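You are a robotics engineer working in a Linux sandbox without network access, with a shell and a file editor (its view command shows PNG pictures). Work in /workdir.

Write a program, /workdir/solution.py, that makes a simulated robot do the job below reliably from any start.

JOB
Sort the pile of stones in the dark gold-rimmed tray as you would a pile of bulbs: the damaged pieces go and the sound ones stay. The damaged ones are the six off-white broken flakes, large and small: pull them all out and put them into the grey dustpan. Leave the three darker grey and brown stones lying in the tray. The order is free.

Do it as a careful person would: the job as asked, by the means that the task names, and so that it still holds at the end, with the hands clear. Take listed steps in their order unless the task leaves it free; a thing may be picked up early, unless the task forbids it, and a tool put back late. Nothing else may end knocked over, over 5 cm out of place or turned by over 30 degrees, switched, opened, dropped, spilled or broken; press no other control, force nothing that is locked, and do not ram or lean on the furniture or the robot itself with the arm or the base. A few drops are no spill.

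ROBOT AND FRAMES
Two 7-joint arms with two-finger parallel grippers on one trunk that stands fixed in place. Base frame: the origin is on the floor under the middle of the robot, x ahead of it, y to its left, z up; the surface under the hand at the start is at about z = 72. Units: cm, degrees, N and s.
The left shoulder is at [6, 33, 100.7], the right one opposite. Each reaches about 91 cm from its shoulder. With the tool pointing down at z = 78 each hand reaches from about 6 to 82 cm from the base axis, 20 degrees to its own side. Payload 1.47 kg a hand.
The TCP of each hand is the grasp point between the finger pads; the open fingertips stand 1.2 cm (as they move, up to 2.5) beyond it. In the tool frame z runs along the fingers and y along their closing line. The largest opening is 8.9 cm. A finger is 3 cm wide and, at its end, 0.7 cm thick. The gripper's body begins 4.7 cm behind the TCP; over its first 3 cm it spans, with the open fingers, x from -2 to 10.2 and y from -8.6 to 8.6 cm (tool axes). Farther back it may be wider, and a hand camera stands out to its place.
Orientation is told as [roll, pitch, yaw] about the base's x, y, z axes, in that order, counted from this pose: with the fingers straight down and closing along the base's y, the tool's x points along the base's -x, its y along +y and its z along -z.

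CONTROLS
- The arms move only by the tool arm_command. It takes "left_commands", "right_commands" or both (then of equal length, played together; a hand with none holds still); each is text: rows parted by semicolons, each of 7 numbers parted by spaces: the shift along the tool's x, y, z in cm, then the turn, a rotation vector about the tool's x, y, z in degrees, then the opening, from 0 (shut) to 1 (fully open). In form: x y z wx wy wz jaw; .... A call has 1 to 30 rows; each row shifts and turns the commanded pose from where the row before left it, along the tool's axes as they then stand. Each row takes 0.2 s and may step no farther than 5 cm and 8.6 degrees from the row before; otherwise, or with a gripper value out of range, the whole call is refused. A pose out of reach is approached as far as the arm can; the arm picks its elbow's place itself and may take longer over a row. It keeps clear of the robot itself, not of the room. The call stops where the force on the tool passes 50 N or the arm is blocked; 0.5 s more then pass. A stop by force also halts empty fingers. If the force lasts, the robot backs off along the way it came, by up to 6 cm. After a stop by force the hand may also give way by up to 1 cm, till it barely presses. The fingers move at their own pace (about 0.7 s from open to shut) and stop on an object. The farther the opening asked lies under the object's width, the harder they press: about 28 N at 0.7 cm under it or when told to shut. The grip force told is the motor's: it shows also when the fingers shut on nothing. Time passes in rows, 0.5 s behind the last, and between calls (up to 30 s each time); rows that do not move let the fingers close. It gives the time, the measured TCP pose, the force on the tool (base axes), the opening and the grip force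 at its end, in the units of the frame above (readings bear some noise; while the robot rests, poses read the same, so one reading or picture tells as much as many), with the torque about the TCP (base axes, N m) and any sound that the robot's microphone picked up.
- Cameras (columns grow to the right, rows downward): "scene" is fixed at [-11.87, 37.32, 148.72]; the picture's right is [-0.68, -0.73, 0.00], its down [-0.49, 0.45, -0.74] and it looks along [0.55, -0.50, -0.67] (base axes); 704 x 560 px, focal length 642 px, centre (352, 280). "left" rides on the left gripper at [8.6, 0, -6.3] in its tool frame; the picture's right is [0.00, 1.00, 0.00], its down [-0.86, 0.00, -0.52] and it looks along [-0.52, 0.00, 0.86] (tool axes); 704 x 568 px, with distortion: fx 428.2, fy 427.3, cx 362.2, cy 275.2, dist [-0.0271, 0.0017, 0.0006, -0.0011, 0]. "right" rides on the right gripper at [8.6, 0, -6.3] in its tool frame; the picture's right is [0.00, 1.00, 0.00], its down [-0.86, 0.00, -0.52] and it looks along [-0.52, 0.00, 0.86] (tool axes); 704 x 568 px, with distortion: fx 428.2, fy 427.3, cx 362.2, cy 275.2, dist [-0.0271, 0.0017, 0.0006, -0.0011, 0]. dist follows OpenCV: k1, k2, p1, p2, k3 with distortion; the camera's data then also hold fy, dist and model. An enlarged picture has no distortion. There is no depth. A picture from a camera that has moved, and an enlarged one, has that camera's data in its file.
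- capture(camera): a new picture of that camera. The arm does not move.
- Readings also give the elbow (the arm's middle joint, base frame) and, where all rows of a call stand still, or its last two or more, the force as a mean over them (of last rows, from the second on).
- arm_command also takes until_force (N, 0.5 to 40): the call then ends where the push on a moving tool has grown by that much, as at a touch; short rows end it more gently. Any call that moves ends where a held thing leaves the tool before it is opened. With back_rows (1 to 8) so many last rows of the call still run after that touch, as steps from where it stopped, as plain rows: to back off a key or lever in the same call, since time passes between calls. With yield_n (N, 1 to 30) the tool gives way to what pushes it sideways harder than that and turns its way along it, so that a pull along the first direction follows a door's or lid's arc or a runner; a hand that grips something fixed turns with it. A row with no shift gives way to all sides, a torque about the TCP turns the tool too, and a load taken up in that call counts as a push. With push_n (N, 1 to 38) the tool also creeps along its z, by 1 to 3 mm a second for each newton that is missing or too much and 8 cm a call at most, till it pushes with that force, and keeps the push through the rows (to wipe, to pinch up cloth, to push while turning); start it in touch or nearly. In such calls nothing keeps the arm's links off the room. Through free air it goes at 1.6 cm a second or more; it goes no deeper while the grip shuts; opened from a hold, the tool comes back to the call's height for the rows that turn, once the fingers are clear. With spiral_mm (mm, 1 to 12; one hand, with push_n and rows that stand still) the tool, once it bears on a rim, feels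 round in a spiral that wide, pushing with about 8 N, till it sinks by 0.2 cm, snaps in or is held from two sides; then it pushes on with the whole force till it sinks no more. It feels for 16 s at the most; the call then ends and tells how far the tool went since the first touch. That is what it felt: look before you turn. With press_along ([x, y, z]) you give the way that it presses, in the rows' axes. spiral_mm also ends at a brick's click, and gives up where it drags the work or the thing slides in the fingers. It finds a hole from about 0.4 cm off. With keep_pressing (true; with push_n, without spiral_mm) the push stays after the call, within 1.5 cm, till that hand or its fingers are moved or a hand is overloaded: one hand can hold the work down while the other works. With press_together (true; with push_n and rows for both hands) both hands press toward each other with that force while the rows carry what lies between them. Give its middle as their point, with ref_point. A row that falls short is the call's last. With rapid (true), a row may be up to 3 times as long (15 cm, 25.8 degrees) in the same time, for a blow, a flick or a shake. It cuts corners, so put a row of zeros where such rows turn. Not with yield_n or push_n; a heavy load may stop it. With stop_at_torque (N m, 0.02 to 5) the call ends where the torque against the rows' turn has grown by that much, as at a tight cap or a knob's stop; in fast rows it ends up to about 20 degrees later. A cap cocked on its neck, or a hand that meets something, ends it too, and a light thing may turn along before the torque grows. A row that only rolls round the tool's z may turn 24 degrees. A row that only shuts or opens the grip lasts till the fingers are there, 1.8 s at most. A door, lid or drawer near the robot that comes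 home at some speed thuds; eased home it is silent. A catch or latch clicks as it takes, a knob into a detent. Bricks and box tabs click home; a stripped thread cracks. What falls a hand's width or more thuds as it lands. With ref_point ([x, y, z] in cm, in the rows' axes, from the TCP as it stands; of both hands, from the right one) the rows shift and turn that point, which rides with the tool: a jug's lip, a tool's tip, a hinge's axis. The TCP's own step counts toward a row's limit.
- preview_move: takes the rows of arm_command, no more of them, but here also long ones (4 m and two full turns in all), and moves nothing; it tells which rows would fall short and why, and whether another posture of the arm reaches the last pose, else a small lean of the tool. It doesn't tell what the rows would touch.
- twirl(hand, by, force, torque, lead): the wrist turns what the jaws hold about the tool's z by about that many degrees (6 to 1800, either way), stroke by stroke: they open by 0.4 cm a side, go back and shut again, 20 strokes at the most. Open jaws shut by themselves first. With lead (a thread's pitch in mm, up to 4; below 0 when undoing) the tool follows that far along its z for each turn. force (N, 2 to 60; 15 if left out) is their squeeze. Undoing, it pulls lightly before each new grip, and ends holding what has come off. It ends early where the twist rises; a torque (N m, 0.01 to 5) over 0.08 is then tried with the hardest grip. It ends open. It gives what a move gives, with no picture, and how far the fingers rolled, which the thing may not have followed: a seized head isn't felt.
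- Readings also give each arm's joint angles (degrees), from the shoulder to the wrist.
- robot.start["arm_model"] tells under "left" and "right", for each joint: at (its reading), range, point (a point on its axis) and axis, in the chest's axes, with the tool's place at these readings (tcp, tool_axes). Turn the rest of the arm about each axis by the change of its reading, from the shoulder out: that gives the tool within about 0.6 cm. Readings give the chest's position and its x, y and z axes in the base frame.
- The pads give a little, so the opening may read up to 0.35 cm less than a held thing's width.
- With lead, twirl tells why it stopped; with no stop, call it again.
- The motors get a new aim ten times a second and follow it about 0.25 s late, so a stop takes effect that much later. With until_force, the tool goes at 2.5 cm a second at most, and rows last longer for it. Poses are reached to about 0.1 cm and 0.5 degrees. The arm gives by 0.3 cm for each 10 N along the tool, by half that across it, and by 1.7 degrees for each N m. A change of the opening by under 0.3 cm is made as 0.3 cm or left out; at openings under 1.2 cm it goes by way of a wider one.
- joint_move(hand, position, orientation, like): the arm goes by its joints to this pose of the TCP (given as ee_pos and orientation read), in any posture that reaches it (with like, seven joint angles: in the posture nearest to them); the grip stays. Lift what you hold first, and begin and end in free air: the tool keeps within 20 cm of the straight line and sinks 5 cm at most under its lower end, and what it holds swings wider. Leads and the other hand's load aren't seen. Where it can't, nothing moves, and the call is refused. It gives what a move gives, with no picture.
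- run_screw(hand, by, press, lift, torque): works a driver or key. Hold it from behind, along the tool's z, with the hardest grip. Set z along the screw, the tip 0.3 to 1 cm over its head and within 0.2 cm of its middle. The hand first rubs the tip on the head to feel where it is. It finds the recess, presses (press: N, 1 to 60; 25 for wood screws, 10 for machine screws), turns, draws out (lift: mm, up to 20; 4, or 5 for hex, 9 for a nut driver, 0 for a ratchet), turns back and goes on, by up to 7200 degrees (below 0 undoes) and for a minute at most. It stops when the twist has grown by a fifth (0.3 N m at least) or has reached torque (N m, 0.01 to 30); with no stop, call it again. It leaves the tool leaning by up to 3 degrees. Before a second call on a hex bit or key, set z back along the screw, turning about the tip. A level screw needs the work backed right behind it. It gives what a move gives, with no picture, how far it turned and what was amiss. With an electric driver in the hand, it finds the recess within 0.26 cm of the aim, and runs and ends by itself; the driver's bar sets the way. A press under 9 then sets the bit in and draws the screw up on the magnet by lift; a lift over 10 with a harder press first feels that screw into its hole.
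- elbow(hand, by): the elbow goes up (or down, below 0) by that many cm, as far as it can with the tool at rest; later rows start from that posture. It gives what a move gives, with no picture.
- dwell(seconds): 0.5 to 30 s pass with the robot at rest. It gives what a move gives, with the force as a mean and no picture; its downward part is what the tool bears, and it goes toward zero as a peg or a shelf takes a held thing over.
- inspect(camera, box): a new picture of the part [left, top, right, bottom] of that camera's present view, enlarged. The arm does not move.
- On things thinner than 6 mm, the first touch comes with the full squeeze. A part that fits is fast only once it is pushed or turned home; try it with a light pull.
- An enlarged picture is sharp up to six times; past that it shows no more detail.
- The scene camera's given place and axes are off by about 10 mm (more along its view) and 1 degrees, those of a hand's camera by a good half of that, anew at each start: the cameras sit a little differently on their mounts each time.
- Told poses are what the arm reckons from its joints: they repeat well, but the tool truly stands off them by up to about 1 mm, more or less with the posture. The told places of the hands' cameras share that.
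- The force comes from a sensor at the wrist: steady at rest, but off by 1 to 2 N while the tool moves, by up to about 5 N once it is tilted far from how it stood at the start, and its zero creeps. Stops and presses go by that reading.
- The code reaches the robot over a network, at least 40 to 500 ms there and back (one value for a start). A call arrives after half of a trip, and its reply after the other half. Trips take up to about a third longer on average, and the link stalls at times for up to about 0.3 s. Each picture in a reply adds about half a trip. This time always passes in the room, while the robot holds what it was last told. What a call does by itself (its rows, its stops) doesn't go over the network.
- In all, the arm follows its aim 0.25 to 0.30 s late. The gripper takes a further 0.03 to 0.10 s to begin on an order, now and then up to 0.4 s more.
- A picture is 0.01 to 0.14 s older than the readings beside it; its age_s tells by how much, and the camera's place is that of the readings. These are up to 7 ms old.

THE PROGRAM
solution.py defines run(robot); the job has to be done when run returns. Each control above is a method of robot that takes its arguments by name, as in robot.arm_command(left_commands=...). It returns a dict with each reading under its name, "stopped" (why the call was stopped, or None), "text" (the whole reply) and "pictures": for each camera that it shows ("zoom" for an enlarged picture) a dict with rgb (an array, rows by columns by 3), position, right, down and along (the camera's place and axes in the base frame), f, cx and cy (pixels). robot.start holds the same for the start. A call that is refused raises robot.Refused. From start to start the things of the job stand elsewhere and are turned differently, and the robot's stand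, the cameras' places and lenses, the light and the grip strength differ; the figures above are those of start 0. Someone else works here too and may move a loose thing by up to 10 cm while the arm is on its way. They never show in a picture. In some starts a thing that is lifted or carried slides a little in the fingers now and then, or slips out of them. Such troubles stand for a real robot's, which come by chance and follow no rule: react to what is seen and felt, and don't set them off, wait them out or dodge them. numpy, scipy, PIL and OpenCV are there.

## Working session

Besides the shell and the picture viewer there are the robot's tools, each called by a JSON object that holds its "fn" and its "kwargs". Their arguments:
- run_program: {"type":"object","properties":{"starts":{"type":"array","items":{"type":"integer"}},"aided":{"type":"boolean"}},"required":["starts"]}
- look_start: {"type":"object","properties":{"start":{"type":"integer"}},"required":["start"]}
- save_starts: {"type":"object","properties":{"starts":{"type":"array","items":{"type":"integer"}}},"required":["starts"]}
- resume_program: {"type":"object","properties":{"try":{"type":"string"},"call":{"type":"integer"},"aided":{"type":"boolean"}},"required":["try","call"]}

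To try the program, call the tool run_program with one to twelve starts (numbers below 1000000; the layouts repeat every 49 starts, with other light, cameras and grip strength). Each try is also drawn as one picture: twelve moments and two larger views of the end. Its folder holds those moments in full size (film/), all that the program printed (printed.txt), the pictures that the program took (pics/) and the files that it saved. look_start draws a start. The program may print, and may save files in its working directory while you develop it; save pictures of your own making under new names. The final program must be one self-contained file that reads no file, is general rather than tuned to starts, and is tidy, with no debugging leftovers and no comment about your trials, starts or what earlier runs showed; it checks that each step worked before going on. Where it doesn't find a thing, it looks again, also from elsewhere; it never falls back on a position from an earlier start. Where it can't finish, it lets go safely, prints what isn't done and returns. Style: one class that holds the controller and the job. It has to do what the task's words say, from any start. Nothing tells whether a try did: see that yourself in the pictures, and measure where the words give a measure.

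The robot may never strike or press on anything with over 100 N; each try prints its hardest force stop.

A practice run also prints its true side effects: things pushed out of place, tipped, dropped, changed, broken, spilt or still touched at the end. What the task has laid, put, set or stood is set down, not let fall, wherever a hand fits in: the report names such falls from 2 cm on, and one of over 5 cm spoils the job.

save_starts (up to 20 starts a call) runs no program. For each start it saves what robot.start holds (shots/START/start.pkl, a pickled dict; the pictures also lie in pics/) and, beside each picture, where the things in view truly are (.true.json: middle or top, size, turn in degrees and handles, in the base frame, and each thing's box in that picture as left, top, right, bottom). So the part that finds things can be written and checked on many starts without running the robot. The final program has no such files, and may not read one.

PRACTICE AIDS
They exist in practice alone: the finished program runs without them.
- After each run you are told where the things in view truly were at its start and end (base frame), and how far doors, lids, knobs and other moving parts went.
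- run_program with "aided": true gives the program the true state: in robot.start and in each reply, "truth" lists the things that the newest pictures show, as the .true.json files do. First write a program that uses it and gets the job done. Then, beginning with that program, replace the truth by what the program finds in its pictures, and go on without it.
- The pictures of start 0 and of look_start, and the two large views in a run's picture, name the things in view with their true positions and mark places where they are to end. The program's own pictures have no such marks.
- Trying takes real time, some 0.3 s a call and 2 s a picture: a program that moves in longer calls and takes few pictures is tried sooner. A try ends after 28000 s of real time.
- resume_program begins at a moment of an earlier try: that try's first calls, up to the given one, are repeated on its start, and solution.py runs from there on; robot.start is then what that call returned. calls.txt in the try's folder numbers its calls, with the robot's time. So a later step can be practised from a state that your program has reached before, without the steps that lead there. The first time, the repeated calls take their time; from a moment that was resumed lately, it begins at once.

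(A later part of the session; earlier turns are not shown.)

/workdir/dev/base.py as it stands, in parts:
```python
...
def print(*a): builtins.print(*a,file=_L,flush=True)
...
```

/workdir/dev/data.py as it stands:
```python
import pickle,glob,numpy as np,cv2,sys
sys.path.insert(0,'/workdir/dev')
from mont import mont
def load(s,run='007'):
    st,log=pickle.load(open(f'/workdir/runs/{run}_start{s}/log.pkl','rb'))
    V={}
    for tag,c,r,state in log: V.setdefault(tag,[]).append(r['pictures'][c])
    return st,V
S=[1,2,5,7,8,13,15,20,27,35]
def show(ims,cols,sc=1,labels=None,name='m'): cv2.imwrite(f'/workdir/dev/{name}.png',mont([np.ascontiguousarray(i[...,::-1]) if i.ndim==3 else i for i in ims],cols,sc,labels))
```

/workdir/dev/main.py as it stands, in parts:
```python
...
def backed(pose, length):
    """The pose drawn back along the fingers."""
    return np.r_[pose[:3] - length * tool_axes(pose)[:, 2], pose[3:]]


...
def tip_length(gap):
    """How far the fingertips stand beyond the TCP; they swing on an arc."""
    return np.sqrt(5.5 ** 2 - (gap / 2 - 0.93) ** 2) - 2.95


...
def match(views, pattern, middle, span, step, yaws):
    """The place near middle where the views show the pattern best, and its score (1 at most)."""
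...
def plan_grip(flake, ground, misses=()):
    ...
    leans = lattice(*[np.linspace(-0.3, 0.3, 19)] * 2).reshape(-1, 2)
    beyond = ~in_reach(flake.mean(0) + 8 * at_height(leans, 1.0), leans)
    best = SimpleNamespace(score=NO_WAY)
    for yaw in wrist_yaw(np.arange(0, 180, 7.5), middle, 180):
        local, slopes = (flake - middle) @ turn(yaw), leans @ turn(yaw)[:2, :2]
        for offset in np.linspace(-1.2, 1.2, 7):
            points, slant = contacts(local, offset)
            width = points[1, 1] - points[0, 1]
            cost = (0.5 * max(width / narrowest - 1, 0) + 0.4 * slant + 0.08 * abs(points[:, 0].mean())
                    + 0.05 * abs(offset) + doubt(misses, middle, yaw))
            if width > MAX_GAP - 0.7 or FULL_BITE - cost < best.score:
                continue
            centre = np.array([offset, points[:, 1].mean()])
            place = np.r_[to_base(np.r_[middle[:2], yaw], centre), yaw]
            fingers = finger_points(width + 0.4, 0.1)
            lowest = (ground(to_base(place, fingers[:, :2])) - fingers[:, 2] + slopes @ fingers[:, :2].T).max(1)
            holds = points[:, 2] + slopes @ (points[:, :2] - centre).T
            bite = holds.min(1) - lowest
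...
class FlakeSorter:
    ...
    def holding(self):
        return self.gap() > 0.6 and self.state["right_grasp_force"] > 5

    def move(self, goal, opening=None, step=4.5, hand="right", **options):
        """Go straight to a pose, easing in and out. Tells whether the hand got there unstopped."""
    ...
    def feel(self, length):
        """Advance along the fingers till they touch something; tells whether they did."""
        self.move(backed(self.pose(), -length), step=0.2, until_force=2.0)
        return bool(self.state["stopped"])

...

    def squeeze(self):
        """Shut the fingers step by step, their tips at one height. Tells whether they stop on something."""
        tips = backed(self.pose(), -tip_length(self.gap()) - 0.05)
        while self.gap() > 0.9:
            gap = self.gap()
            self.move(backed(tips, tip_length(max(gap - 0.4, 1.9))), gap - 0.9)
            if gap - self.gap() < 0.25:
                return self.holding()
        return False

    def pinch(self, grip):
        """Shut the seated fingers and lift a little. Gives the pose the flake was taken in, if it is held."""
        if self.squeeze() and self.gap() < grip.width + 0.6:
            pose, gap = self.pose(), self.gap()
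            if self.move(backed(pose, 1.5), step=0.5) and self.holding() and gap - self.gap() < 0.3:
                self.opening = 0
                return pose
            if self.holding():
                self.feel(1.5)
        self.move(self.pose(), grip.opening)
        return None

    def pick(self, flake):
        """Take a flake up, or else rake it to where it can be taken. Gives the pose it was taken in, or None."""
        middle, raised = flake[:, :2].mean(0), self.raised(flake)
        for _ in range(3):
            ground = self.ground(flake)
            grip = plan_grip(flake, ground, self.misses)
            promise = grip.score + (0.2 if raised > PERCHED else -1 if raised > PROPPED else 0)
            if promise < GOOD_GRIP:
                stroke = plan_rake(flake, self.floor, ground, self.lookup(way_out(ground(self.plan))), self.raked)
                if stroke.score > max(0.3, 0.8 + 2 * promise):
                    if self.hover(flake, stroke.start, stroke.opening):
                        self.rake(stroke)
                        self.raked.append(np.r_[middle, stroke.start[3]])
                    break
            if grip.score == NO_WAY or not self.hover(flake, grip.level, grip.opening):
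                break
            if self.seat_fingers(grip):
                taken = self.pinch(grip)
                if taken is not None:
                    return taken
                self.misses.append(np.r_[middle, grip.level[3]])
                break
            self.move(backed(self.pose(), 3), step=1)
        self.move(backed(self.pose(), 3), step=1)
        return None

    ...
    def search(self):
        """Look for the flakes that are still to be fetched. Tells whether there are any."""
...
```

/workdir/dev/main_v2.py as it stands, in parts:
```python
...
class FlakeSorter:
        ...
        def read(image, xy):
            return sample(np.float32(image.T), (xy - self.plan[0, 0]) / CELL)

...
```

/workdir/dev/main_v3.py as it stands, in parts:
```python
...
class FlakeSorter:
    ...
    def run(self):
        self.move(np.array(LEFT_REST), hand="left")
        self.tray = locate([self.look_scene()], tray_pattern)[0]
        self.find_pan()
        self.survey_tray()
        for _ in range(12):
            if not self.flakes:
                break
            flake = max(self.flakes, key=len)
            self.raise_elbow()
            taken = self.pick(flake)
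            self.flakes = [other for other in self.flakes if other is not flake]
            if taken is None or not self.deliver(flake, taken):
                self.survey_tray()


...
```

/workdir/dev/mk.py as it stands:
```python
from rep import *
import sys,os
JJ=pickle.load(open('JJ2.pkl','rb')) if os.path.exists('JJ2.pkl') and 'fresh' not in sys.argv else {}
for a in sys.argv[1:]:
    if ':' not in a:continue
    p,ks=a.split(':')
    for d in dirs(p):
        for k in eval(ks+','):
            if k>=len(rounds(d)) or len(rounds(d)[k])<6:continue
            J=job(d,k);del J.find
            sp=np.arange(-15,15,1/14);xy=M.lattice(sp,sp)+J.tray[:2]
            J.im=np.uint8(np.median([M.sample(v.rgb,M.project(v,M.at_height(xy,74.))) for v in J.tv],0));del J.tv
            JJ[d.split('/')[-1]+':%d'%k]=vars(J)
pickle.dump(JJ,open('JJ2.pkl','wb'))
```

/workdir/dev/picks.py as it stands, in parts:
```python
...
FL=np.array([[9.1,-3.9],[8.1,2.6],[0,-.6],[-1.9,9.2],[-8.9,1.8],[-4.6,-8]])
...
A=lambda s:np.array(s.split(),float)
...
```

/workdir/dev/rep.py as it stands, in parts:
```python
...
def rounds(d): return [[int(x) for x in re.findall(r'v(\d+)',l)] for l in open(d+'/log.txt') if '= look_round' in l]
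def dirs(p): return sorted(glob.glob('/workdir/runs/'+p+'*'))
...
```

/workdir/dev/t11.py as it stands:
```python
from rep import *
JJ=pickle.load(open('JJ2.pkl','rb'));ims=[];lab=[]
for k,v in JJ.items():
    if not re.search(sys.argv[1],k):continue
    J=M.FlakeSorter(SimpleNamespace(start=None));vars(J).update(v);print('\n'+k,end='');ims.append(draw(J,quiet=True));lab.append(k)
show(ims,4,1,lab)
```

{"fn": "run_program", "kwargs": {"starts": [124,125,126,127,128,129,130,131]}}

```text
start 124: the program ran to its end; ended at 436 s after 201 calls; force stops 0; side effects: none; picture: runs/020_start124/film.png
truly, at the start (base frame, cm): plaster chip middle [54.1, 4.1, 74.3], turned -99.0 degrees; dustpan middle [52.3, -30.1, 75.2], turned -28.0 degrees; plaster chip middle [53.1, 10.9, 75.2], turned -90.0 degrees; plaster chip middle [45.0, 7.4, 75.5], turned -93.0 degrees; plaster chip middle [43.1, 17.2, 74.2], turned 0.0 degrees; plaster chip middle [36.1, 9.8, 73.7], turned -90.0 degrees; plaster chip middle [40.4, 0.0, 74.0], turned -30.0 degrees; stone middle [45.2, 9.9, 74.1], turned 0.0 degrees; plain tray middle [45.0, 8.0, 74.1], turned -90.0 degrees; brick chip middle [52.4, 8.9, 74.0], turned -90.0 degrees; stone middle [44.8, 5.5, 73.9], turned 0.0 degrees
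truly, at the end (base frame, cm): plaster chip middle [54.8, -33.8, 73.0], turned -101.0 degrees; dustpan middle [52.3, -30.1, 75.2], turned -28.0 degrees; plaster chip middle [52.8, -30.0, 72.8], turned 112.0 degrees; plaster chip middle [50.0, -35.8, 73.0], turned 99.0 degrees; plaster chip middle [55.1, -24.9, 73.3], turned -59.0 degrees; plaster chip middle [61.2, -26.8, 73.0], turned 72.0 degrees; plaster chip middle [54.6, -39.5, 73.2], turned -117.0 degrees; lid of the wax tin middle [52.0, -60.0, 74.1], turned -90.0 degrees; tin of wax middle [52.0, -60.0, 73.2], turned -90.0 degrees; blue ring punch middle [81.0, -44.0, 77.6], turned -90.0 degrees; knotted plastic bag middle [33.4, 59.5, 74.0]; yellow dot punch middle [81.3, -48.3, 77.6], turned -90.0 degrees; green star punch middle [81.0, -52.0, 77.6], turned -90.0 degrees; plain tray middle [62.2, 63.7, 95.2], turned 36.0 degrees; punch block middle [81.0, -50.0, 74.1], turned -90.0 degrees; plain tray middle [62.0, 63.5, 94.1], turned -90.0 degrees

start 125: the program ran to its end; ended at 477 s after 221 calls; force stops 0; side effects: none; picture: runs/020_start125/film.png
truly, at the start (base frame, cm): plaster chip middle [59.1, 4.1, 74.3], turned -99.0 degrees; dustpan middle [36.7, -45.4, 75.2], turned 95.0 degrees; plaster chip middle [58.1, 10.9, 75.2], turned -90.0 degrees; plaster chip middle [50.0, 7.4, 75.5], turned -93.0 degrees; plaster chip middle [48.1, 17.2, 74.2], turned 0.0 degrees; plaster chip middle [41.1, 9.8, 73.7], turned -90.0 degrees; plaster chip middle [45.4, 0.0, 74.0], turned -30.0 degrees; stone middle [49.8, 5.5, 73.9], turned 0.0 degrees; plain tray middle [50.0, 8.0, 74.1], turned -90.0 degrees; stone middle [50.2, 9.9, 74.1], turned 0.0 degrees; brick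 chip middle [57.4, 8.9, 74.0], turned -90.0 degrees
truly, at the end (base frame, cm): plaster chip middle [39.5, -37.9, 73.0], turned -63.0 degrees; dustpan middle [36.7, -45.4, 75.2], turned 95.0 degrees; plaster chip middle [28.8, -39.4, 72.9], turned 149.0 degrees; plaster chip middle [30.2, -44.7, 73.0], turned 150.0 degrees; plaster chip middle [42.8, -44.1, 73.3], turned -99.0 degrees; plaster chip middle [36.8, -43.7, 72.9], turned 108.0 degrees; plaster chip middle [44.6, -37.2, 73.2], turned -83.0 degrees; lid of the wax tin middle [57.0, -60.0, 74.1], turned -90.0 degrees; tin of wax middle [57.0, -60.0, 73.2], turned -90.0 degrees; knotted plastic bag middle [38.4, 59.5, 74.0]; felt buffing block middle [55.0, -68.5, 73.7], turned -10.0 degrees

start 126: the program ran to its end; ended at 536 s after 248 calls; force stops 0; side effects: none; picture: runs/020_start126/film.png
truly, at the start (base frame, cm): plaster chip middle [54.1, 4.1, 74.3], turned -99.0 degrees; dustpan middle [51.3, -30.9, 75.2], turned -150.0 degrees; plaster chip middle [53.1, 10.9, 75.2], turned -90.0 degrees; plaster chip middle [45.0, 7.4, 75.5], turned -93.0 degrees; plaster chip middle [43.1, 17.2, 74.2], turned 0.0 degrees; plaster chip middle [36.1, 9.8, 73.7], turned -90.0 degrees; plaster chip middle [40.4, 0.0, 74.0], turned -30.0 degrees; stone middle [45.2, 9.9, 74.1], turned 0.0 degrees; stone middle [44.8, 5.5, 73.9], turned 0.0 degrees; plain tray middle [45.0, 8.0, 74.1], turned -90.0 degrees; brick chip middle [52.4, 8.9, 74.0], turned -90.0 degrees; denim rag middle [86.6, 16.1, 107.4], its own corners [[69.4, 20.3, 107.5], [83.3, 0.6, 106.8], [102.4, 13.6, 107.4], [92.2, 34.0, 107.5]], 100% lying open
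truly, at the end (base frame, cm): plaster chip middle [49.9, -36.0, 73.1], turned -176.0 degrees; dustpan middle [51.3, -30.9, 75.2], turned -150.0 degrees; plaster chip middle [48.5, -41.2, 72.9], turned -85.0 degrees; plaster chip middle [53.5, -37.4, 73.0], turned -98.0 degrees; plaster chip middle [47.8, -26.2, 73.3], turned 13.0 degrees; plaster chip middle [50.6, -31.1, 72.9], turned -151.0 degrees; plaster chip middle [40.3, -27.5, 73.2], turned -156.0 degrees; lid of the wax tin middle [52.0, -60.0, 74.1], turned -90.0 degrees; tin of wax middle [52.0, -60.0, 73.2], turned -90.0 degrees; knotted plastic bag middle [33.4, 59.5, 74.0]; felt buffing block middle [50.0, -68.5, 73.7], turned -10.0 degrees; blue ring punch middle [81.0, -44.0, 77.6], turned -90.0 degrees

start 127: the program ran to its end; ended at 697 s after 276 calls; force stops 0; side effects: none; picture: runs/020_start127/film.png
truly, at the start (base frame, cm): plaster chip middle [59.1, 9.1, 74.3], turned -99.0 degrees; dustpan middle [49.1, -25.0, 75.2], turned -82.0 degrees; plaster chip middle [58.1, 15.9, 75.2], turned -90.0 degrees; plaster chip middle [50.0, 12.4, 75.5], turned -93.0 degrees; plaster chip middle [48.1, 22.2, 74.2], turned 0.0 degrees; plaster chip middle [41.1, 14.8, 73.7], turned -90.0 degrees; plaster chip middle [45.4, 5.1, 74.0], turned -30.0 degrees; stone middle [49.8, 10.5, 73.9], turned 0.0 degrees; plain tray middle [50.0, 13.0, 74.1], turned -90.0 degrees; stone middle [50.2, 15.0, 74.1], turned 0.0 degrees; brick chip middle [57.4, 13.9, 74.0], turned -90.0 degrees
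truly, at the end (base frame, cm): plaster chip middle [51.7, -28.5, 73.0], turned 142.0 degrees; dustpan middle [49.1, -25.0, 75.2], turned -81.0 degrees; plaster chip middle [47.9, -25.6, 72.8], turned 91.0 degrees; plaster chip middle [43.3, -27.3, 73.1], turned 152.0 degrees; plaster chip middle [55.4, -23.9, 73.3], turned 136.0 degrees; plaster chip middle [58.4, -30.4, 73.0], turned 160.0 degrees; plaster chip middle [42.9, -33.6, 73.2], turned -67.0 degrees; lid of the wax tin middle [57.0, -55.0, 74.1], turned -90.0 degrees; tin of wax middle [57.0, -55.0, 73.2], turned -90.0 degrees; knotted plastic bag middle [38.4, 64.5, 74.0]

start 128: the program ran to its end; ended at 512 s after 225 calls; force stops 0; side effects: none; picture: runs/020_start128/film.png
truly, at the start (base frame, cm): plaster chip middle [54.1, 14.1, 74.3], turned -99.0 degrees; dustpan middle [34.7, -22.5, 75.2], turned -92.0 degrees; plaster chip middle [53.1, 20.9, 75.2], turned -90.0 degrees; plaster chip middle [45.0, 17.4, 75.5], turned -93.0 degrees; plaster chip middle [43.1, 27.2, 74.2], turned 0.0 degrees; plaster chip middle [36.1, 19.8, 73.7], turned -90.0 degrees; plaster chip middle [40.4, 10.1, 74.0], turned -30.0 degrees; brick chip middle [52.4, 18.9, 74.0], turned -90.0 degrees; stone middle [45.2, 20.0, 74.1], turned 0.0 degrees; plain tray middle [45.0, 18.0, 74.1], turned -90.0 degrees; denim rag middle [86.6, 26.1, 107.4], its own corners [[69.4, 30.3, 107.5], [83.3, 10.6, 106.8], [102.4, 23.6, 107.4], [92.2, 44.1, 107.5]], 100% lying open; stone middle [44.8, 15.5, 73.9], turned 0.0 degrees; work stool middle [88.2, 32.2, 89.7], turned -62.0 degrees; half engraved tray middle [89.5, 33.2, 109.6], turned -90.0 degrees; plain tray middle [61.6, 72.9, 88.5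], turned -126.0 degrees; plain tray middle [61.6, 73.0, 87.4], turned -144.0 degrees
truly, at the end (base frame, cm): plaster chip middle [31.8, -28.6, 73.0], turned -72.0 degrees; dustpan middle [34.7, -22.5, 75.2], turned -92.0 degrees; plaster chip middle [43.3, -31.2, 72.9], turned 135.0 degrees; plaster chip middle [41.8, -24.3, 73.1], turned -41.0 degrees; plaster chip middle [29.5, -23.0, 73.3], turned 70.0 degrees; plaster chip middle [35.7, -24.1, 72.9], turned -50.0 degrees; plaster chip middle [26.4, -29.9, 73.2], turned -93.0 degrees; lid of the wax tin middle [52.0, -50.0, 74.1], turned -90.0 degrees; tin of wax middle [52.0, -50.0, 73.2], turned -90.0 degrees; felt buffing block middle [50.0, -58.5, 73.7], turned -10.0 degrees; knotted plastic bag middle [33.4, 69.5, 74.0]

start 129: the program ran to its end; ended at 556 s after 271 calls; force stops 0; side effects: none; picture: runs/020_start129/film.png
truly, at the start (base frame, cm): plaster chip middle [59.1, 4.1, 74.3], turned -99.0 degrees; dustpan middle [43.5, -36.3, 75.2], turned -88.0 degrees; plaster chip middle [58.1, 10.9, 75.2], turned -90.0 degrees; plaster chip middle [50.0, 7.4, 75.5], turned -93.0 degrees; plaster chip middle [48.1, 17.2, 74.2], turned 0.0 degrees; plaster chip middle [41.1, 9.8, 73.7], turned -90.0 degrees; plaster chip middle [45.4, 0.0, 74.0], turned -30.0 degrees; stone middle [50.2, 9.9, 74.1], turned 0.0 degrees; plain tray middle [50.0, 8.0, 74.1], turned -90.0 degrees; stone middle [49.8, 5.5, 73.9], turned 0.0 degrees; brick chip middle [57.4, 8.9, 74.0], turned -90.0 degrees
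truly, at the end (base frame, cm): plaster chip middle [41.5, -41.2, 73.0], turned 52.0 degrees; dustpan middle [43.5, -36.3, 75.2], turned -88.0 degrees; plaster chip middle [36.3, -42.9, 72.9], turned 158.0 degrees; plaster chip middle [50.1, -37.1, 73.0], turned 56.0 degrees; plaster chip middle [37.7, -37.3, 73.3], turned 76.0 degrees; plaster chip middle [44.0, -36.5, 72.9], turned -72.0 degrees; plaster chip middle [52.3, -42.8, 73.2], turned -86.0 degrees; lid of the wax tin middle [57.0, -60.0, 74.1], turned -90.0 degrees; tin of wax middle [57.0, -60.0, 73.2], turned -90.0 degrees; felt buffing block middle [55.0, -68.5, 73.7], turned -10.0 degrees

start 130: the program ran to its end; ended at 488 s after 226 calls; force stops 0; side effects: none; picture: runs/020_start130/film.png
truly, at the start (base frame, cm): plaster chip middle [54.1, 9.1, 74.3], turned -99.0 degrees; dustpan middle [50.9, -26.2, 75.2], turned -43.0 degrees; plaster chip middle [53.1, 15.9, 75.2], turned -90.0 degrees; plaster chip middle [45.0, 12.4, 75.5], turned -93.0 degrees; plaster chip middle [43.1, 22.2, 74.2], turned 0.0 degrees; plaster chip middle [36.1, 14.8, 73.7], turned -90.0 degrees; plaster chip middle [40.4, 5.0, 74.0], turned -30.0 degrees; stone middle [45.2, 14.9, 74.1], turned 0.0 degrees; brick chip middle [52.4, 13.9, 74.0], turned -90.0 degrees; plain tray middle [45.0, 13.0, 74.1], turned -90.0 degrees; stone middle [44.8, 10.5, 73.9], turned 0.0 degrees; denim rag middle [86.6, 21.1, 107.4], its own corners [[69.4, 25.3, 107.5], [83.3, 5.6, 106.8], [102.4, 18.6, 107.4], [92.2, 39.0, 107.5]], 100% lying open; work stool middle [88.2, 27.2, 89.7], turned -62.0 degrees
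truly, at the end (base frame, cm): plaster chip middle [53.0, -30.0, 73.0], turned 156.0 degrees; dustpan middle [50.9, -26.2, 75.2], turned -43.0 degrees; plaster chip middle [51.5, -25.5, 72.8], turned 129.0 degrees; plaster chip middle [55.7, -21.7, 73.0], turned 102.0 degrees; plaster chip middle [46.8, -29.9, 73.3], turned 178.0 degrees; plaster chip middle [50.0, -35.1, 73.0], turned -162.0 degrees; plaster chip middle [61.0, -24.9, 73.2], turned 154.0 degrees; lid of the wax tin middle [52.0, -55.0, 74.1], turned -90.0 degrees; tin of wax middle [52.0, -55.0, 73.2], turned -90.0 degrees; knotted plastic bag middle [33.4, 64.5, 74.0]; blue ring punch middle [81.0, -39.0, 77.6], turned -90.0 degrees; yellow dot punch middle [81.3, -43.3, 77.6], turned -90.0 degrees; green star punch middle [81.0, -47.0, 77.6], turned -90.0 degrees

start 131: the program ran to its end; ended at 561 s after 273 calls; force stops 0; side effects: none; picture: runs/020_start131/film.png
truly, at the start (base frame, cm): plaster chip middle [59.1, 9.1, 74.3], turned -99.0 degrees; dustpan middle [60.6, -28.1, 75.2], turned 3.0 degrees; plaster chip middle [58.1, 15.9, 75.2], turned -90.0 degrees; plaster chip middle [50.0, 12.4, 75.5], turned -93.0 degrees; plaster chip middle [48.1, 22.2, 74.2], turned 0.0 degrees; plaster chip middle [41.1, 14.8, 73.7], turned -90.0 degrees; plaster chip middle [45.4, 5.0, 74.0], turned -30.0 degrees; stone middle [50.2, 14.9, 74.1], turned 0.0 degrees; plain tray middle [50.0, 13.0, 74.1], turned -90.0 degrees; stone middle [49.8, 10.5, 73.9], turned 0.0 degrees; brick chip middle [57.4, 13.9, 74.0], turned -90.0 degrees
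truly, at the end (base frame, cm): plaster chip middle [66.1, -26.2, 73.0], turned 145.0 degrees; dustpan middle [60.6, -28.1, 75.2], turned 3.0 degrees; plaster chip middle [66.2, -33.3, 72.9], turned 128.0 degrees; plaster chip middle [61.6, -34.4, 73.0], turned 147.0 degrees; plaster chip middle [60.4, -22.1, 73.3], turned -27.0 degrees; plaster chip middle [66.6, -20.5, 72.9], turned -74.0 degrees; plaster chip middle [61.5, -28.6, 73.1], turned -163.0 degrees; blue ring punch middle [86.0, -39.0, 77.6], turned -90.0 degrees; yellow dot punch middle [86.3, -43.3, 77.6], turned -90.0 degrees; lid of the wax tin middle [57.0, -55.0, 74.1], turned -90.0 degrees; tin of wax middle [57.0, -55.0, 73.2], turned -90.0 degrees; green star punch middle [86.0, -47.0, 77.6], turned -90.0 degrees; punch block middle [86.0, -45.0, 74.1], turned -90.0 degrees; knotted plastic bag middle [38.4, 64.5, 74.0]; white line punch middle [85.7, -51.0, 77.6], turned -90.0 degrees; brass scriber middle [86.0, -53.9, 78.6], turned -90.0 degrees
```

```bash
cd /workdir; python dev/picks.py 020 '01?!' | cut -c1-200; cat runs/020*/printed.txt; python dev/flow.py 020 9000 | grep -E "p[0-9]=|gone|PANMOVED|FORCE" | cut -c1-200
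```

```text
124 1 p(8.1,2.5,75.02) | s0.49 az0 (8.1,2.5) l(0.10,0.00) w1.95 d #101 tip74.54 b0.45 #103 tip74.63 b0.36 HELD in S1
124 0 p(9.0,-4.0,74.50) | s0.13 az158 (9.0,-4.0) l(0.23,-0.13) w2.24 d RAKE s2.46 way[-2.62 -4.55] MISS S1
124 ? p(5.5,-7.8,73.97) | s0.26 az120 (4.7,-8.1) l(0.00,0.00) w2.80 d #157 tip73.45 b0.40 #159 tip73.40 b0.45 HELD in S0 S0 S0
125 1 p(8.0,2.4,75.16) | s0.58 az8 (8.0,2.4) l(0.00,0.00) w1.59 d #105 tip74.76 b0.40 #107 tip74.78 b0.38 HELD in S1
125 0 p(9.2,-3.8,74.41) | s-0.03 az158 (9.2,-3.8) l(0.23,-0.10) w1.94 d RAKE s1.43 way[-0.65 -3.69] MISS S1
125 ? p(7.8,-7.3,74.01) | s0.01 az30 (7.3,-6.2) l(-0.03,0.03) w4.47 d RAKE s2.55 way[-3.68 -2.12] MISS S1
125 ? p(4.3,-8.7,73.96) | s0.36 az82 (3.1,-8.7) l(0.00,0.03) w2.60 d #178 tip73.37 b0.62 #180 tip73.33 b0.66 HELD in S0 S0 S0
126 1 p(8.2,2.4,75.00) | s0.47 az0 (8.1,2.4) l(0.17,0.00) w1.89 d #98 tip74.48 b0.51 #100 tip74.52 b0.47 HELD in S1
126 0 p(8.9,-4.0,74.39) | s0.04 az68 (9.7,-4.2) l(0.00,0.00) w4.53 d RAKE s2.58 way[-1.97 -5.4 ] MISS S1
126 ? p(6.1,-8.8,74.03) | s0.24 az75 (4.9,-8.6) l(0.00,0.07) w2.68 d RAKE s2.37 way[-4.25  0.  ] MISS S1
126 ? p(2.2,-9.0,73.91) | s0.33 az90 (1.8,-9.0) l(0.00,0.07) w2.94 d #172 tip73.25 b0.64 #174 tip73.22 b0.67 MISS S1
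126 ? p(2.3,-8.9,73.89) | s0.23 az45 (2.4,-8.8) l(0.07,0.07) w3.75 d #201 tip73.34 b0.64 #203 tip73.28 b0.70 HELD in S0 S0 S0
127 1 p(8.1,2.5,75.04) | s0.40 az0 (8.1,2.5) l(0.00,-0.07) w1.87 d #103 tip74.75 b0.29 #105 tip74.79 b0.25 HELD in S1
127 0 p(9.5,-4.0,74.59) | s0.11 az150 (9.5,-4.0) l(0.20,-0.17) w2.12 d RAKE s1.49 way[-1.62 -2.81] MISS S1
127 ? p(7.2,-6.1,74.26) | s-0.02 az120 (7.3,-6.2) l(0.13,-0.27) w2.20 d RAKE s1.73 way[-3.64 -3.05] MISS S1
127 ? p(3.5,-8.5,73.95) | s0.31 az82 (2.3,-8.6) l(0.00,0.00) w2.62 d #184 tip73.41 b0.53 #186 tip73.31 b0.63 MISS S1
127 ? p(3.3,-8.5,73.94) | s0.23 az60 (2.5,-8.2) l(0.00,0.00) w2.75 d RAKE s1.33 way[-2.71  0.48] MISS S1
127 ? p(0.8,-8.1,73.94) | s0.44 az98 (0.8,-8.1) l(0.00,0.00) w2.66 d #232 tip73.18 b0.70 #234 tip73.09 b0.79 HELD in S0 S0 S0
128 1 p(8.2,2.3,75.06) | s0.47 az0 (8.1,1.9) l(0.00,-0.07) w1.84 d #101 tip74.60 b0.48 #103 tip74.64 b0.44 HELD in S1
128 0 p(9.5,-4.2,74.62) | s0.21 az150 (9.5,-4.2) l(0.20,-0.10) w1.99 d RAKE s1.39 way[-2.12 -3.68] MISS S1
128 ? p(6.6,-7.5,73.94) | s-0.11 az52 (7.2,-7.9) l(-0.03,0.13) w4.24 d RAKE s2.56 way[-4.55 -2.62] MISS S1
128 ? p(2.2,-10.2,74.09) | s0.28 az158 (2.7,-9.1) l(0.07,0.07) w2.50 d #180 tip73.34 b0.67 #182 tip73.24 b0.77 HELD in S0 S0 S0
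129 1 p(8.1,2.5,74.97) | s0.45 az0 (8.1,2.5) l(0.07,0.00) w1.86 d #106 tip74.60 b0.38 #108 tip74.66 b0.32 HELD in S1
129 0 p(9.2,-3.9,74.48) | s0.09 az158 (9.3,-4.0) l(0.27,-0.13) w2.11 d RAKE s2.04 way[-2.87 -4.98] MISS S1
129 ? p(5.5,-8.3,73.96) | s0.08 az128 (4.9,-8.7) l(0.03,0.00) w2.80 d RAKE s2.41 way[-3.69 -0.65] MISS S1
129 ? p(2.0,-8.6,73.86) | s0.36 az75 (1.7,-8.4) l(0.00,0.03) w3.05 d #181 tip73.27 b0.61 #183 tip73.20 b0.68 HELD SLIP#186@[52. -0. 79.] LOST S0 S0 S1
129 ? p(3.1,-8.6,73.90) | s0.37 az60 (3.1,-8.6) l(0.03,0.03) w3.18 d #224 tip73.42 b0.51 #226 tip73.29 b0.64 HELD in S0 S0 S0
130 1 p(8.1,2.7,75.01) | s0.48 az0 (8.0,2.2) l(0.10,0.00) w1.91 d #103 tip74.48 b0.54 #105 tip74.58 b0.44 HELD in S1
130 0 p(9.0,-3.8,74.52) | s0.15 az158 (9.1,-3.9) l(0.27,-0.13) w2.29 d RAKE s3.15 way[-2.87 -4.98] MISS S1
130 ? p(5.3,-7.9,73.96) | s0.15 az128 (5.2,-7.8) l(0.00,0.03) w3.20 d RAKE s1.66 way[-4.19 -0.74] MISS S1
130 ? p(1.4,-8.7,73.94) | s0.38 az120 (1.3,-8.6) l(0.03,0.03) w2.72 d #182 tip73.21 b0.65 #184 tip73.17 b0.69 HELD in S0 S0 S0
131 4 p(-8.9,1.7,73.83) | s0.39 az0 (-8.9,1.3) l(0.07,0.00) w3.04 d #71 tip73.24 b0.55 #73 tip73.21 b0.58 HELD SLIP#78@[48.  0. 82.] LOST S0 S0 S4
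131 ? p(0.2,-9.5,73.95) | s0.31 az128 (0.4,-9.1) l(0.07,0.03) w3.03 d #117 tip73.34 b0.68 #119 tip73.29 b0.73 HELD in
131 1 p(8.1,2.5,74.95) | s0.40 az0 (8.1,1.7) l(0.00,-0.07) w1.99 d #146 tip74.71 b0.25 #148 tip74.74 b0.22 HELD in S1
131 0 p(9.7,-4.0,74.48) | s0.02 az150 (9.7,-4.0) l(0.17,-0.13) w2.03 d RAKE s1.95 way[-1.62 -2.81] MISS S1
131 ? p(7.5,-6.0,74.16) | s-0.07 az22 (7.5,-6.0) l(0.00,0.10) w4.46 d RAKE s2.60 way[-2.87 -2.41] MISS S1
131 ? p(4.8,-7.9,73.87) | s0.28 az82 (3.6,-7.9) l(0.00,0.00) w2.63 d #226 tip73.30 b0.57 #228 tip73.28 b0.59 HELD in S0 S0 S0
#151 pick(50.4,0.1) g0.26 IN tray=0; T(56,-32)p6=0;
#172 pick(54.4,-0.6) g0.36 IN tray=0; T(37,-41)p6=0;
#194 pick(47.2,-0.9) g0.23 IN tray=0; T(48,-33)p6=0;
#226 pick(50.9,4.7) g0.44 IN tray=0; T(50,-29)p6=0;
#174 pick(47.0,7.8) g0.28 IN tray=0; T(35,-27)p6=0;
#175 pick(52.2,-0.6) g0.36 T(44,-40)p5=0; tray=1; 
#217 pick(53.2,-0.7) g0.37 IN tray=0; T(44,-40)p6=0;
#176 pick(46.2,4.3) g0.38 IN tray=0; T(54,-29)p6=0;
#67 pick(41.2,14.8) g0.39 T(65,-28)p2=0; tray=4; 
#220 pick(54.9,5.2) g0.28 IN tray=0; T(65,-28)p6=0;
```

```bash
cd /workdir && cat > dev/sq.py <<'E'
import re,sys,glob,numpy as np
from picks import FL,A
for d in sorted(glob.glob('/workdir/runs/'+sys.argv[1]+'*')):
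    out=[];on=0
    for l in open(d+'/log.txt'):
        l=l.strip()
        if m:=re.search(r'flakes \((.*)\) tray \[(.*?)\]',l):tray=A(m[2])[:2]
        if m:=re.match(r'pick mean\[(.*?)\]',l):
            p=A(m[1])[:2];e=np.linalg.norm(FL-p+tray,axis=1);tag=str(e.argmin()) if e.min()<.8 else '?'
        if m:=re.match(r'pinch \{score=(\S+) level=\[(.*?)\].*width=(.*)\}',l):
            L=A(m[2]);out.append([tag,'%s s%s az%.0f off%.1f w%s:'%(d[-3:],m[1],(L[3]+90)%180,np.linalg.norm(L[:2]-p),m[3])]);on=1
        elif on and (m:=re.match(r'#(\d+) move .*F \[(.*?)\] gap (\S+) (\S+) t \S+ ?(.*)',l)):out[-1].append('%s/%.0f'%(m[3],float(m[4]))+('(F%s)'%m[2].split(',')[2].strip() if float(m[2].split(',')[2])>6 else '')+(' LEFT' if 'left the' in m[5] else ''))
        elif l.startswith('= squeeze'):out[-1].append('|')
        elif l.startswith('= pinch'):
            out[-1].append('MISS' if 'None' in l else '|');on='None' not in l
        elif l.startswith(('let_go','= deliver')):on=0
    for o in out:
        t=' '.join(o)
        if o[0] in sys.argv[2] or 'LEFT' in t or 'MISS' in t:print(t)
E
cd dev; python sq.py 020 '01?' | sort; python sq.py 020 '2345' | sort | awk 'NR%3==0' | head -11
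```

```text
1 124 s0.49 az0 off0.1 w1.95: 1.53/5 1.47/23 | 1.41/21 | 1.41/22 1.41/22 1.41/22
1 125 s0.58 az8 off0.1 w1.59: 1.41/17 1.41/28 | 1.41/28 | 1.41/28 1.37/28 1.37/28
1 126 s0.47 az0 off0.1 w1.89: 1.45/6 1.45/21 | 1.39/21 | 1.39/20 1.39/20 1.39/20
1 127 s0.40 az0 off0.1 w1.87: 1.48/8 1.48/26 | 1.44/25 | 1.44/24 1.44/25 1.44/25
1 128 s0.47 az0 off0.4 w1.84: 1.47/8 1.47/26 | 1.45/26 | 1.45/25 1.45/26 1.45/26
1 129 s0.45 az0 off0.1 w1.86: 1.48/7 1.48/25(F6.5) | 1.44/23 | 1.44/25 1.44/24 1.44/23
1 130 s0.48 az0 off0.4 w1.91: 1.52/8 1.52/23 | 1.45/23 | 1.45/23 1.45/22 1.45/22
1 131 s0.40 az0 off0.8 w1.99: 1.51/2 1.48/22 | 1.39/21 | 1.39/21 1.39/20 1.39/21
4 131 s0.39 az0 off0.4 w3.04: 2.93/16 2.93/27 | 2.93/27 | 2.93/27 0.0/20 LEFT
? 124 s0.26 az120 off0.8 w2.80: 2.64/13 2.49/26 | 2.49/27 | 2.49/26 2.49/27 2.49/27
? 125 s0.36 az82 off1.2 w2.60: 2.58/24 2.58/24 | 2.58/24 | 2.58/24 2.58/24 2.47/21
? 126 s0.23 az45 off0.1 w3.75: 3.07/0 2.21/0 1.88/14 1.85/23(F6.1) | 1.82/23 | 1.82/22 1.82/23 1.82/23
? 126 s0.33 az90 off0.4 w2.94: 2.28/1 1.91/14(F6.1) 1.88/23(F11.0) | 1.72/21 1.72/22 3.93/0 MISS
? 127 s0.31 az82 off1.2 w2.62: 2.17/4 1.92/17(F6.8) 1.92/28(F13.9) | 1.77/27 1.77/27 3.51/0 MISS
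? 127 s0.44 az98 off0.0 w2.66: 2.53/14 2.49/26 | 2.49/26 | 2.49/26 2.49/26 2.49/26
? 128 s0.28 az158 off1.2 w2.50: 2.44/16 2.39/27 | 2.39/27 | 2.39/27 2.39/26 2.39/26
? 129 s0.36 az75 off0.4 w3.05: 3.08/22 | 3.08/22 | 0.0/19 LEFT
? 129 s0.37 az60 off0.1 w3.18: 3.04/18 1.96/0 LEFT 1.88/20 | 1.76/28 | 1.76/28 1.8/28 1.8/28
? 130 s0.38 az120 off0.1 w2.72: 2.55/13 2.4/22 | 2.4/22 | 2.4/22 2.4/21 2.4/21
? 131 s0.28 az82 off1.2 w2.63: 2.12/2 1.91/17 | 1.8/16 | 1.8/28 1.8/28 1.8/28
? 131 s0.31 az128 off0.4 w3.03: 2.93/14 2.93/26 | 2.93/26 | 2.93/27 2.93/27 2.93/27
2 126 s0.54 az172 off0.0 w3.60: 3.27/8 3.27/22 | 3.27/22 | 3.27/21 3.27/21 3.27/21
2 129 s0.52 az172 off0.0 w3.59: 3.28/12 3.28/27 | 3.28/27 | 3.28/27 3.28/27 3.28/27
3 124 s0.48 az105 off0.4 w5.57: 5.64/28 | 5.64/27 | 5.64/27 5.64/27 5.64/27
3 127 s0.46 az52 off0.4 w6.24: 6.29/16 | 6.29/16 | 6.29/27 6.29/27 6.29/27
3 130 s0.45 az52 off0.4 w6.23: 6.28/18 | 6.28/18 | 6.28/23 6.28/23 6.28/23
4 125 s0.45 az8 off0.1 w3.18: 2.93/10 2.93/27 | 2.93/27 | 2.93/26 2.93/27 2.93/27
4 128 s0.54 az0 off0.0 w3.04: 2.96/16 2.96/27 | 2.96/27 | 2.96/27 2.96/27 2.96/26
4 131 s0.39 az0 off0.4 w3.04: 2.93/16 2.93/27 | 2.93/27 | 2.93/27 0.0/20 LEFT
5 126 s0.56 az142 off0.1 w3.92: 3.96/20 | 3.96/20 | 3.96/20 3.93/20 3.93/19
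5 129 s0.56 az150 off0.2 w3.91: 3.96/22 | 3.96/22 | 3.96/27 3.96/28 3.96/28
? 126 s0.33 az90 off0.4 w2.94: 2.28/1 1.91/14(F6.1) 1.88/23(F11.0) | 1.72/21 1.72/22 3.93/0 MISS
```

```bash
cd /workdir && grep -n -A9 "pinch {score=0.33" runs/020_start126/log.txt | cut -c1-210; cd dev; python - <<'E'
s=open('main.py').read()
a=s.index('    def squeeze');b=s.index('    def pick(self')
s=s[:a]+'''    def squeeze(self):
        """Shut the fingers step by step, their tips at one height. Tells whether they come to rest on something."""
        while self.gap() > 0.9:
            gap, touching = self.gap(), self.holding()
            self.move(backed(self.pose(), max(0, tip_length(gap - 0.5) - tip_length(gap))), gap - 0.9)
            if touching and gap - self.gap() < 0.2:
                break
        return self.holding()

    def pinch(self, grip):
        """Shut the seated fingers and lift a little. Gives the pose the flake was taken in, if it is held."""
        if self.squeeze() and self.gap() < grip.width + 0.6:
            pose, gap = self.pose(), self.gap()
            self.move(backed(pose, 1.5), step=0.5)
            if self.holding() and gap - self.gap() < 0.3:
                self.opening = 0
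                return pose
            if self.holding():
                self.feel(1.5)
        self.move(self.pose(), grip.opening)
        return None

'''+s[b:]
s=s.replace('''        while self.gap() > 0.9:
            gap, touching = self.gap(), self.holding()
''','''        for _ in range(12):
            gap, touching = self.gap(), self.holding()
            if gap < 0.9:
                return False
''')
s=s.replace("cost = (0.5 * max(width / narrowest - 1, 0) + 0.4 * slant + 0.08 * abs(points[:, 0].mean())\n                    + 0.05","cost = (np.interp(width / narrowest, (1.05, 1.3, 2, 4), (0, 0.3, 0.5, 1.5)) + 0.4 * slant\n                    + 0.08 * abs(points[:, 0].mean()) + 0.05")
open('main.py','w').write(s)
E
python - <<'E'
from rep import *
for d in dirs('020'): print(d[-3:],[ (k,r[0]) for k,r in enumerate(rounds(d)) if len(r)==6])
E
```

```text
870:      pinch {score=0.33 level=[  46.66   -1.02   73.89 -180.      0.      0.07] opening=3.92 width=2.94}
871-        squeeze 
872-          #175 move [  46.68   -0.86   75.7  -179.9    -0.      0.06] 2.27 -> True [  46.67   -0.86   75.73 -180.4     0.      0.06] F [0.0, -0.2, 0.5] gap 2.28 1.0 t 390.9 
873-          #176 move [  46.68   -0.86   75.72 -179.9    -0.      0.06] 1.38 -> True [  46.83   -0.8    76.06 -180.     -0.      0.07] F [0.0, -0.5, 6.1] gap 1.91 13.5 t 392.8 
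874-          #177 move [  46.68   -0.86   75.72 -179.9    -0.      0.06] 1.01 -> True [  46.82   -0.78   76.1  -179.81   -0.01    0.07] F [0.8, -0.6, 11.0] gap 1.88 23.1 t 394.0 
875-        = squeeze True cpu 0.0
876-        #178 move [  46.81   -0.68   77.6  -179.81   -0.01    0.07] step=0.50 -> False [  46.47   -0.83   76.86 -179.69    0.      0.07] F [0.2, 0.0, 0.1] gap 1.72 21.4 t 395.9 
877-        #179 move [  46.47   -0.93   75.36 -179.69    0.      0.07] step=0.20 until_force=2.00 -> False [  46.51   -0.87   76.42 -179.79    0.      0.07] F [0.2, 0.4, 0.8] gap 1.72 22.0 t 397.7  the force o
878-        #180 move [  46.51   -0.87   76.42 -179.79    0.      0.07] 3.92 -> True [  46.52   -0.87   76.43 -179.79    0.      0.07] F [0.1, 0.1, 0.2] gap 3.93 0.1 t 399.1 
879-      = pinch None cpu 0.0
124 [(0, 5), (2, 40), (3, 115), (4, 141), (5, 171), (7, 190)]
125 [(0, 5), (2, 42), (3, 119), (4, 141), (5, 162), (6, 192), (8, 210)]
126 [(0, 4), (2, 41), (3, 112), (4, 133), (5, 156), (6, 184), (7, 219), (9, 237)]
127 [(0, 4), (2, 41), (3, 117), (4, 142), (5, 168), (6, 196), (7, 216), (8, 246), (10, 265)]
128 [(0, 4), (2, 39), (3, 115), (4, 141), (5, 164), (6, 194), (8, 214)]
129 [(0, 5), (2, 45), (3, 120), (4, 143), (5, 165), (7, 195), (8, 207), (9, 241), (11, 260)]
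130 [(0, 4), (2, 42), (3, 117), (4, 143), (5, 166), (6, 196), (8, 215)]
131 [(0, 4), (2, 40), (4, 87), (5, 101), (6, 160), (7, 185), (8, 210), (9, 242), (11, 262)]
```

```bash
cd /workdir/dev && python mk.py fresh 020_start124:2,4 020_start125:2,5 020_start126:4,5,6 020_start127:2,5 020_start128:5 020_start129:5,8 020_start130:5 020_start131:2,5,8 && python t11.py .
```

```text
020_start124:2 3:0.50 4:0.39 5:0.56
  1 [8.15 2.49] r1.92 az 0 [0.1 0. ] w 1.94 score 0.51
  0 [ 8.97 -4.06] r1.38 az 158 [ 0.23 -0.13] w 2.33 score 0.10 RAKE [-2.62 -4.55] [-0.01  0.25] 2.28 t0.3
020_start124:4
  ? [ 5.5  -7.76] r0.82 az 112 [0. 0.] w 2.62 score 0.22 RAKE [-2.71 -0.48] [0.01 0.12] 1.85 t0.4
020_start125:2 3:0.51 4:0.44 5:0.57
  1 [8.05 2.4 ] r2.04 az 7 [0. 0.] w 1.60 score 0.58
  0 [ 8.94 -4.01] r1.39 az 165 [ 0.13 -0.1 ] w 1.92 score -0.05 RAKE [-2.87 -4.98] [0.04 0.15] 2.19 t0.3
020_start125:5
  ? [ 4.3  -8.68] r0.82 az 82 [0.   0.03] w 2.59 score 0.38
020_start126:4
  ? [ 6.17 -8.78] r0.77 az 75 [0.   0.07] w 2.70 score 0.31
020_start126:5
  ? [ 2.23 -8.97] r0.85 az 98 [0. 0.] w 2.59 score 0.38
020_start126:6
  ? [ 2.32 -8.9 ] r0.79 az 68 [0. 0.] w 2.75 score 0.37
020_start127:2 3:0.47 4:0.50 5:0.55
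  1 [8.12 2.54] r1.95 az 0 [ 0.   -0.07] w 1.86 score 0.41
  0 [ 8.96 -4.02] r1.41 az 158 [ 0.2  -0.17] w 2.33 score 0.02 RAKE [-1.11 -3.05] [-0.01  0.14] 1.49 t0.4
020_start127:5
  ? [ 3.53 -8.53] r0.80 az 82 [0. 0.] w 2.66 score 0.28
020_start128:5
  ? [  2.19 -10.21] r0.87 az 150 [0.03 0.07] w 2.43 score 0.30
020_start129:5
  ? [ 2.05 -8.58] r0.76 az 75 [0. 0.] w 2.68 score 0.28
020_start129:8
  ? [ 3.06 -8.64] r0.76 az 68 [0.   0.03] w 2.65 score 0.35
020_start130:5
  ? [ 1.34 -8.71] r0.83 az 82 [0. 0.] w 2.66 score 0.39
020_start131:2 3:0.50 4:0.40 5:0.55
  1 [8.17 2.46] r1.91 az 0 [ 0.   -0.07] w 1.90 score 0.41
  0 [ 9.01 -4.02] r1.32 az 37 [ 0.   -0.03] w 4.07 score 0.00 RAKE [-2.37 -4.11] [0.01 0.11] 1.54 t0.3
020_start131:5
  ? [ 0.15 -9.47] r0.78 az 127 [0.07 0.03] w 3.03 score 0.29 5:0.56
  1 [8.15 2.49] r1.88 az 0 [ 0.   -0.07] w 1.99 score 0.42
  0 [ 9.   -4.02] r1.34 az 158 [ 0.2  -0.17] w 2.29 score 0.01 RAKE [-1.87 -3.25] [-0.07  0.17] 1.76 t0.3
020_start131:8
  ? [ 4.83 -7.89] r0.76 az 82 [0. 0.] w 2.66 score 0.28
```

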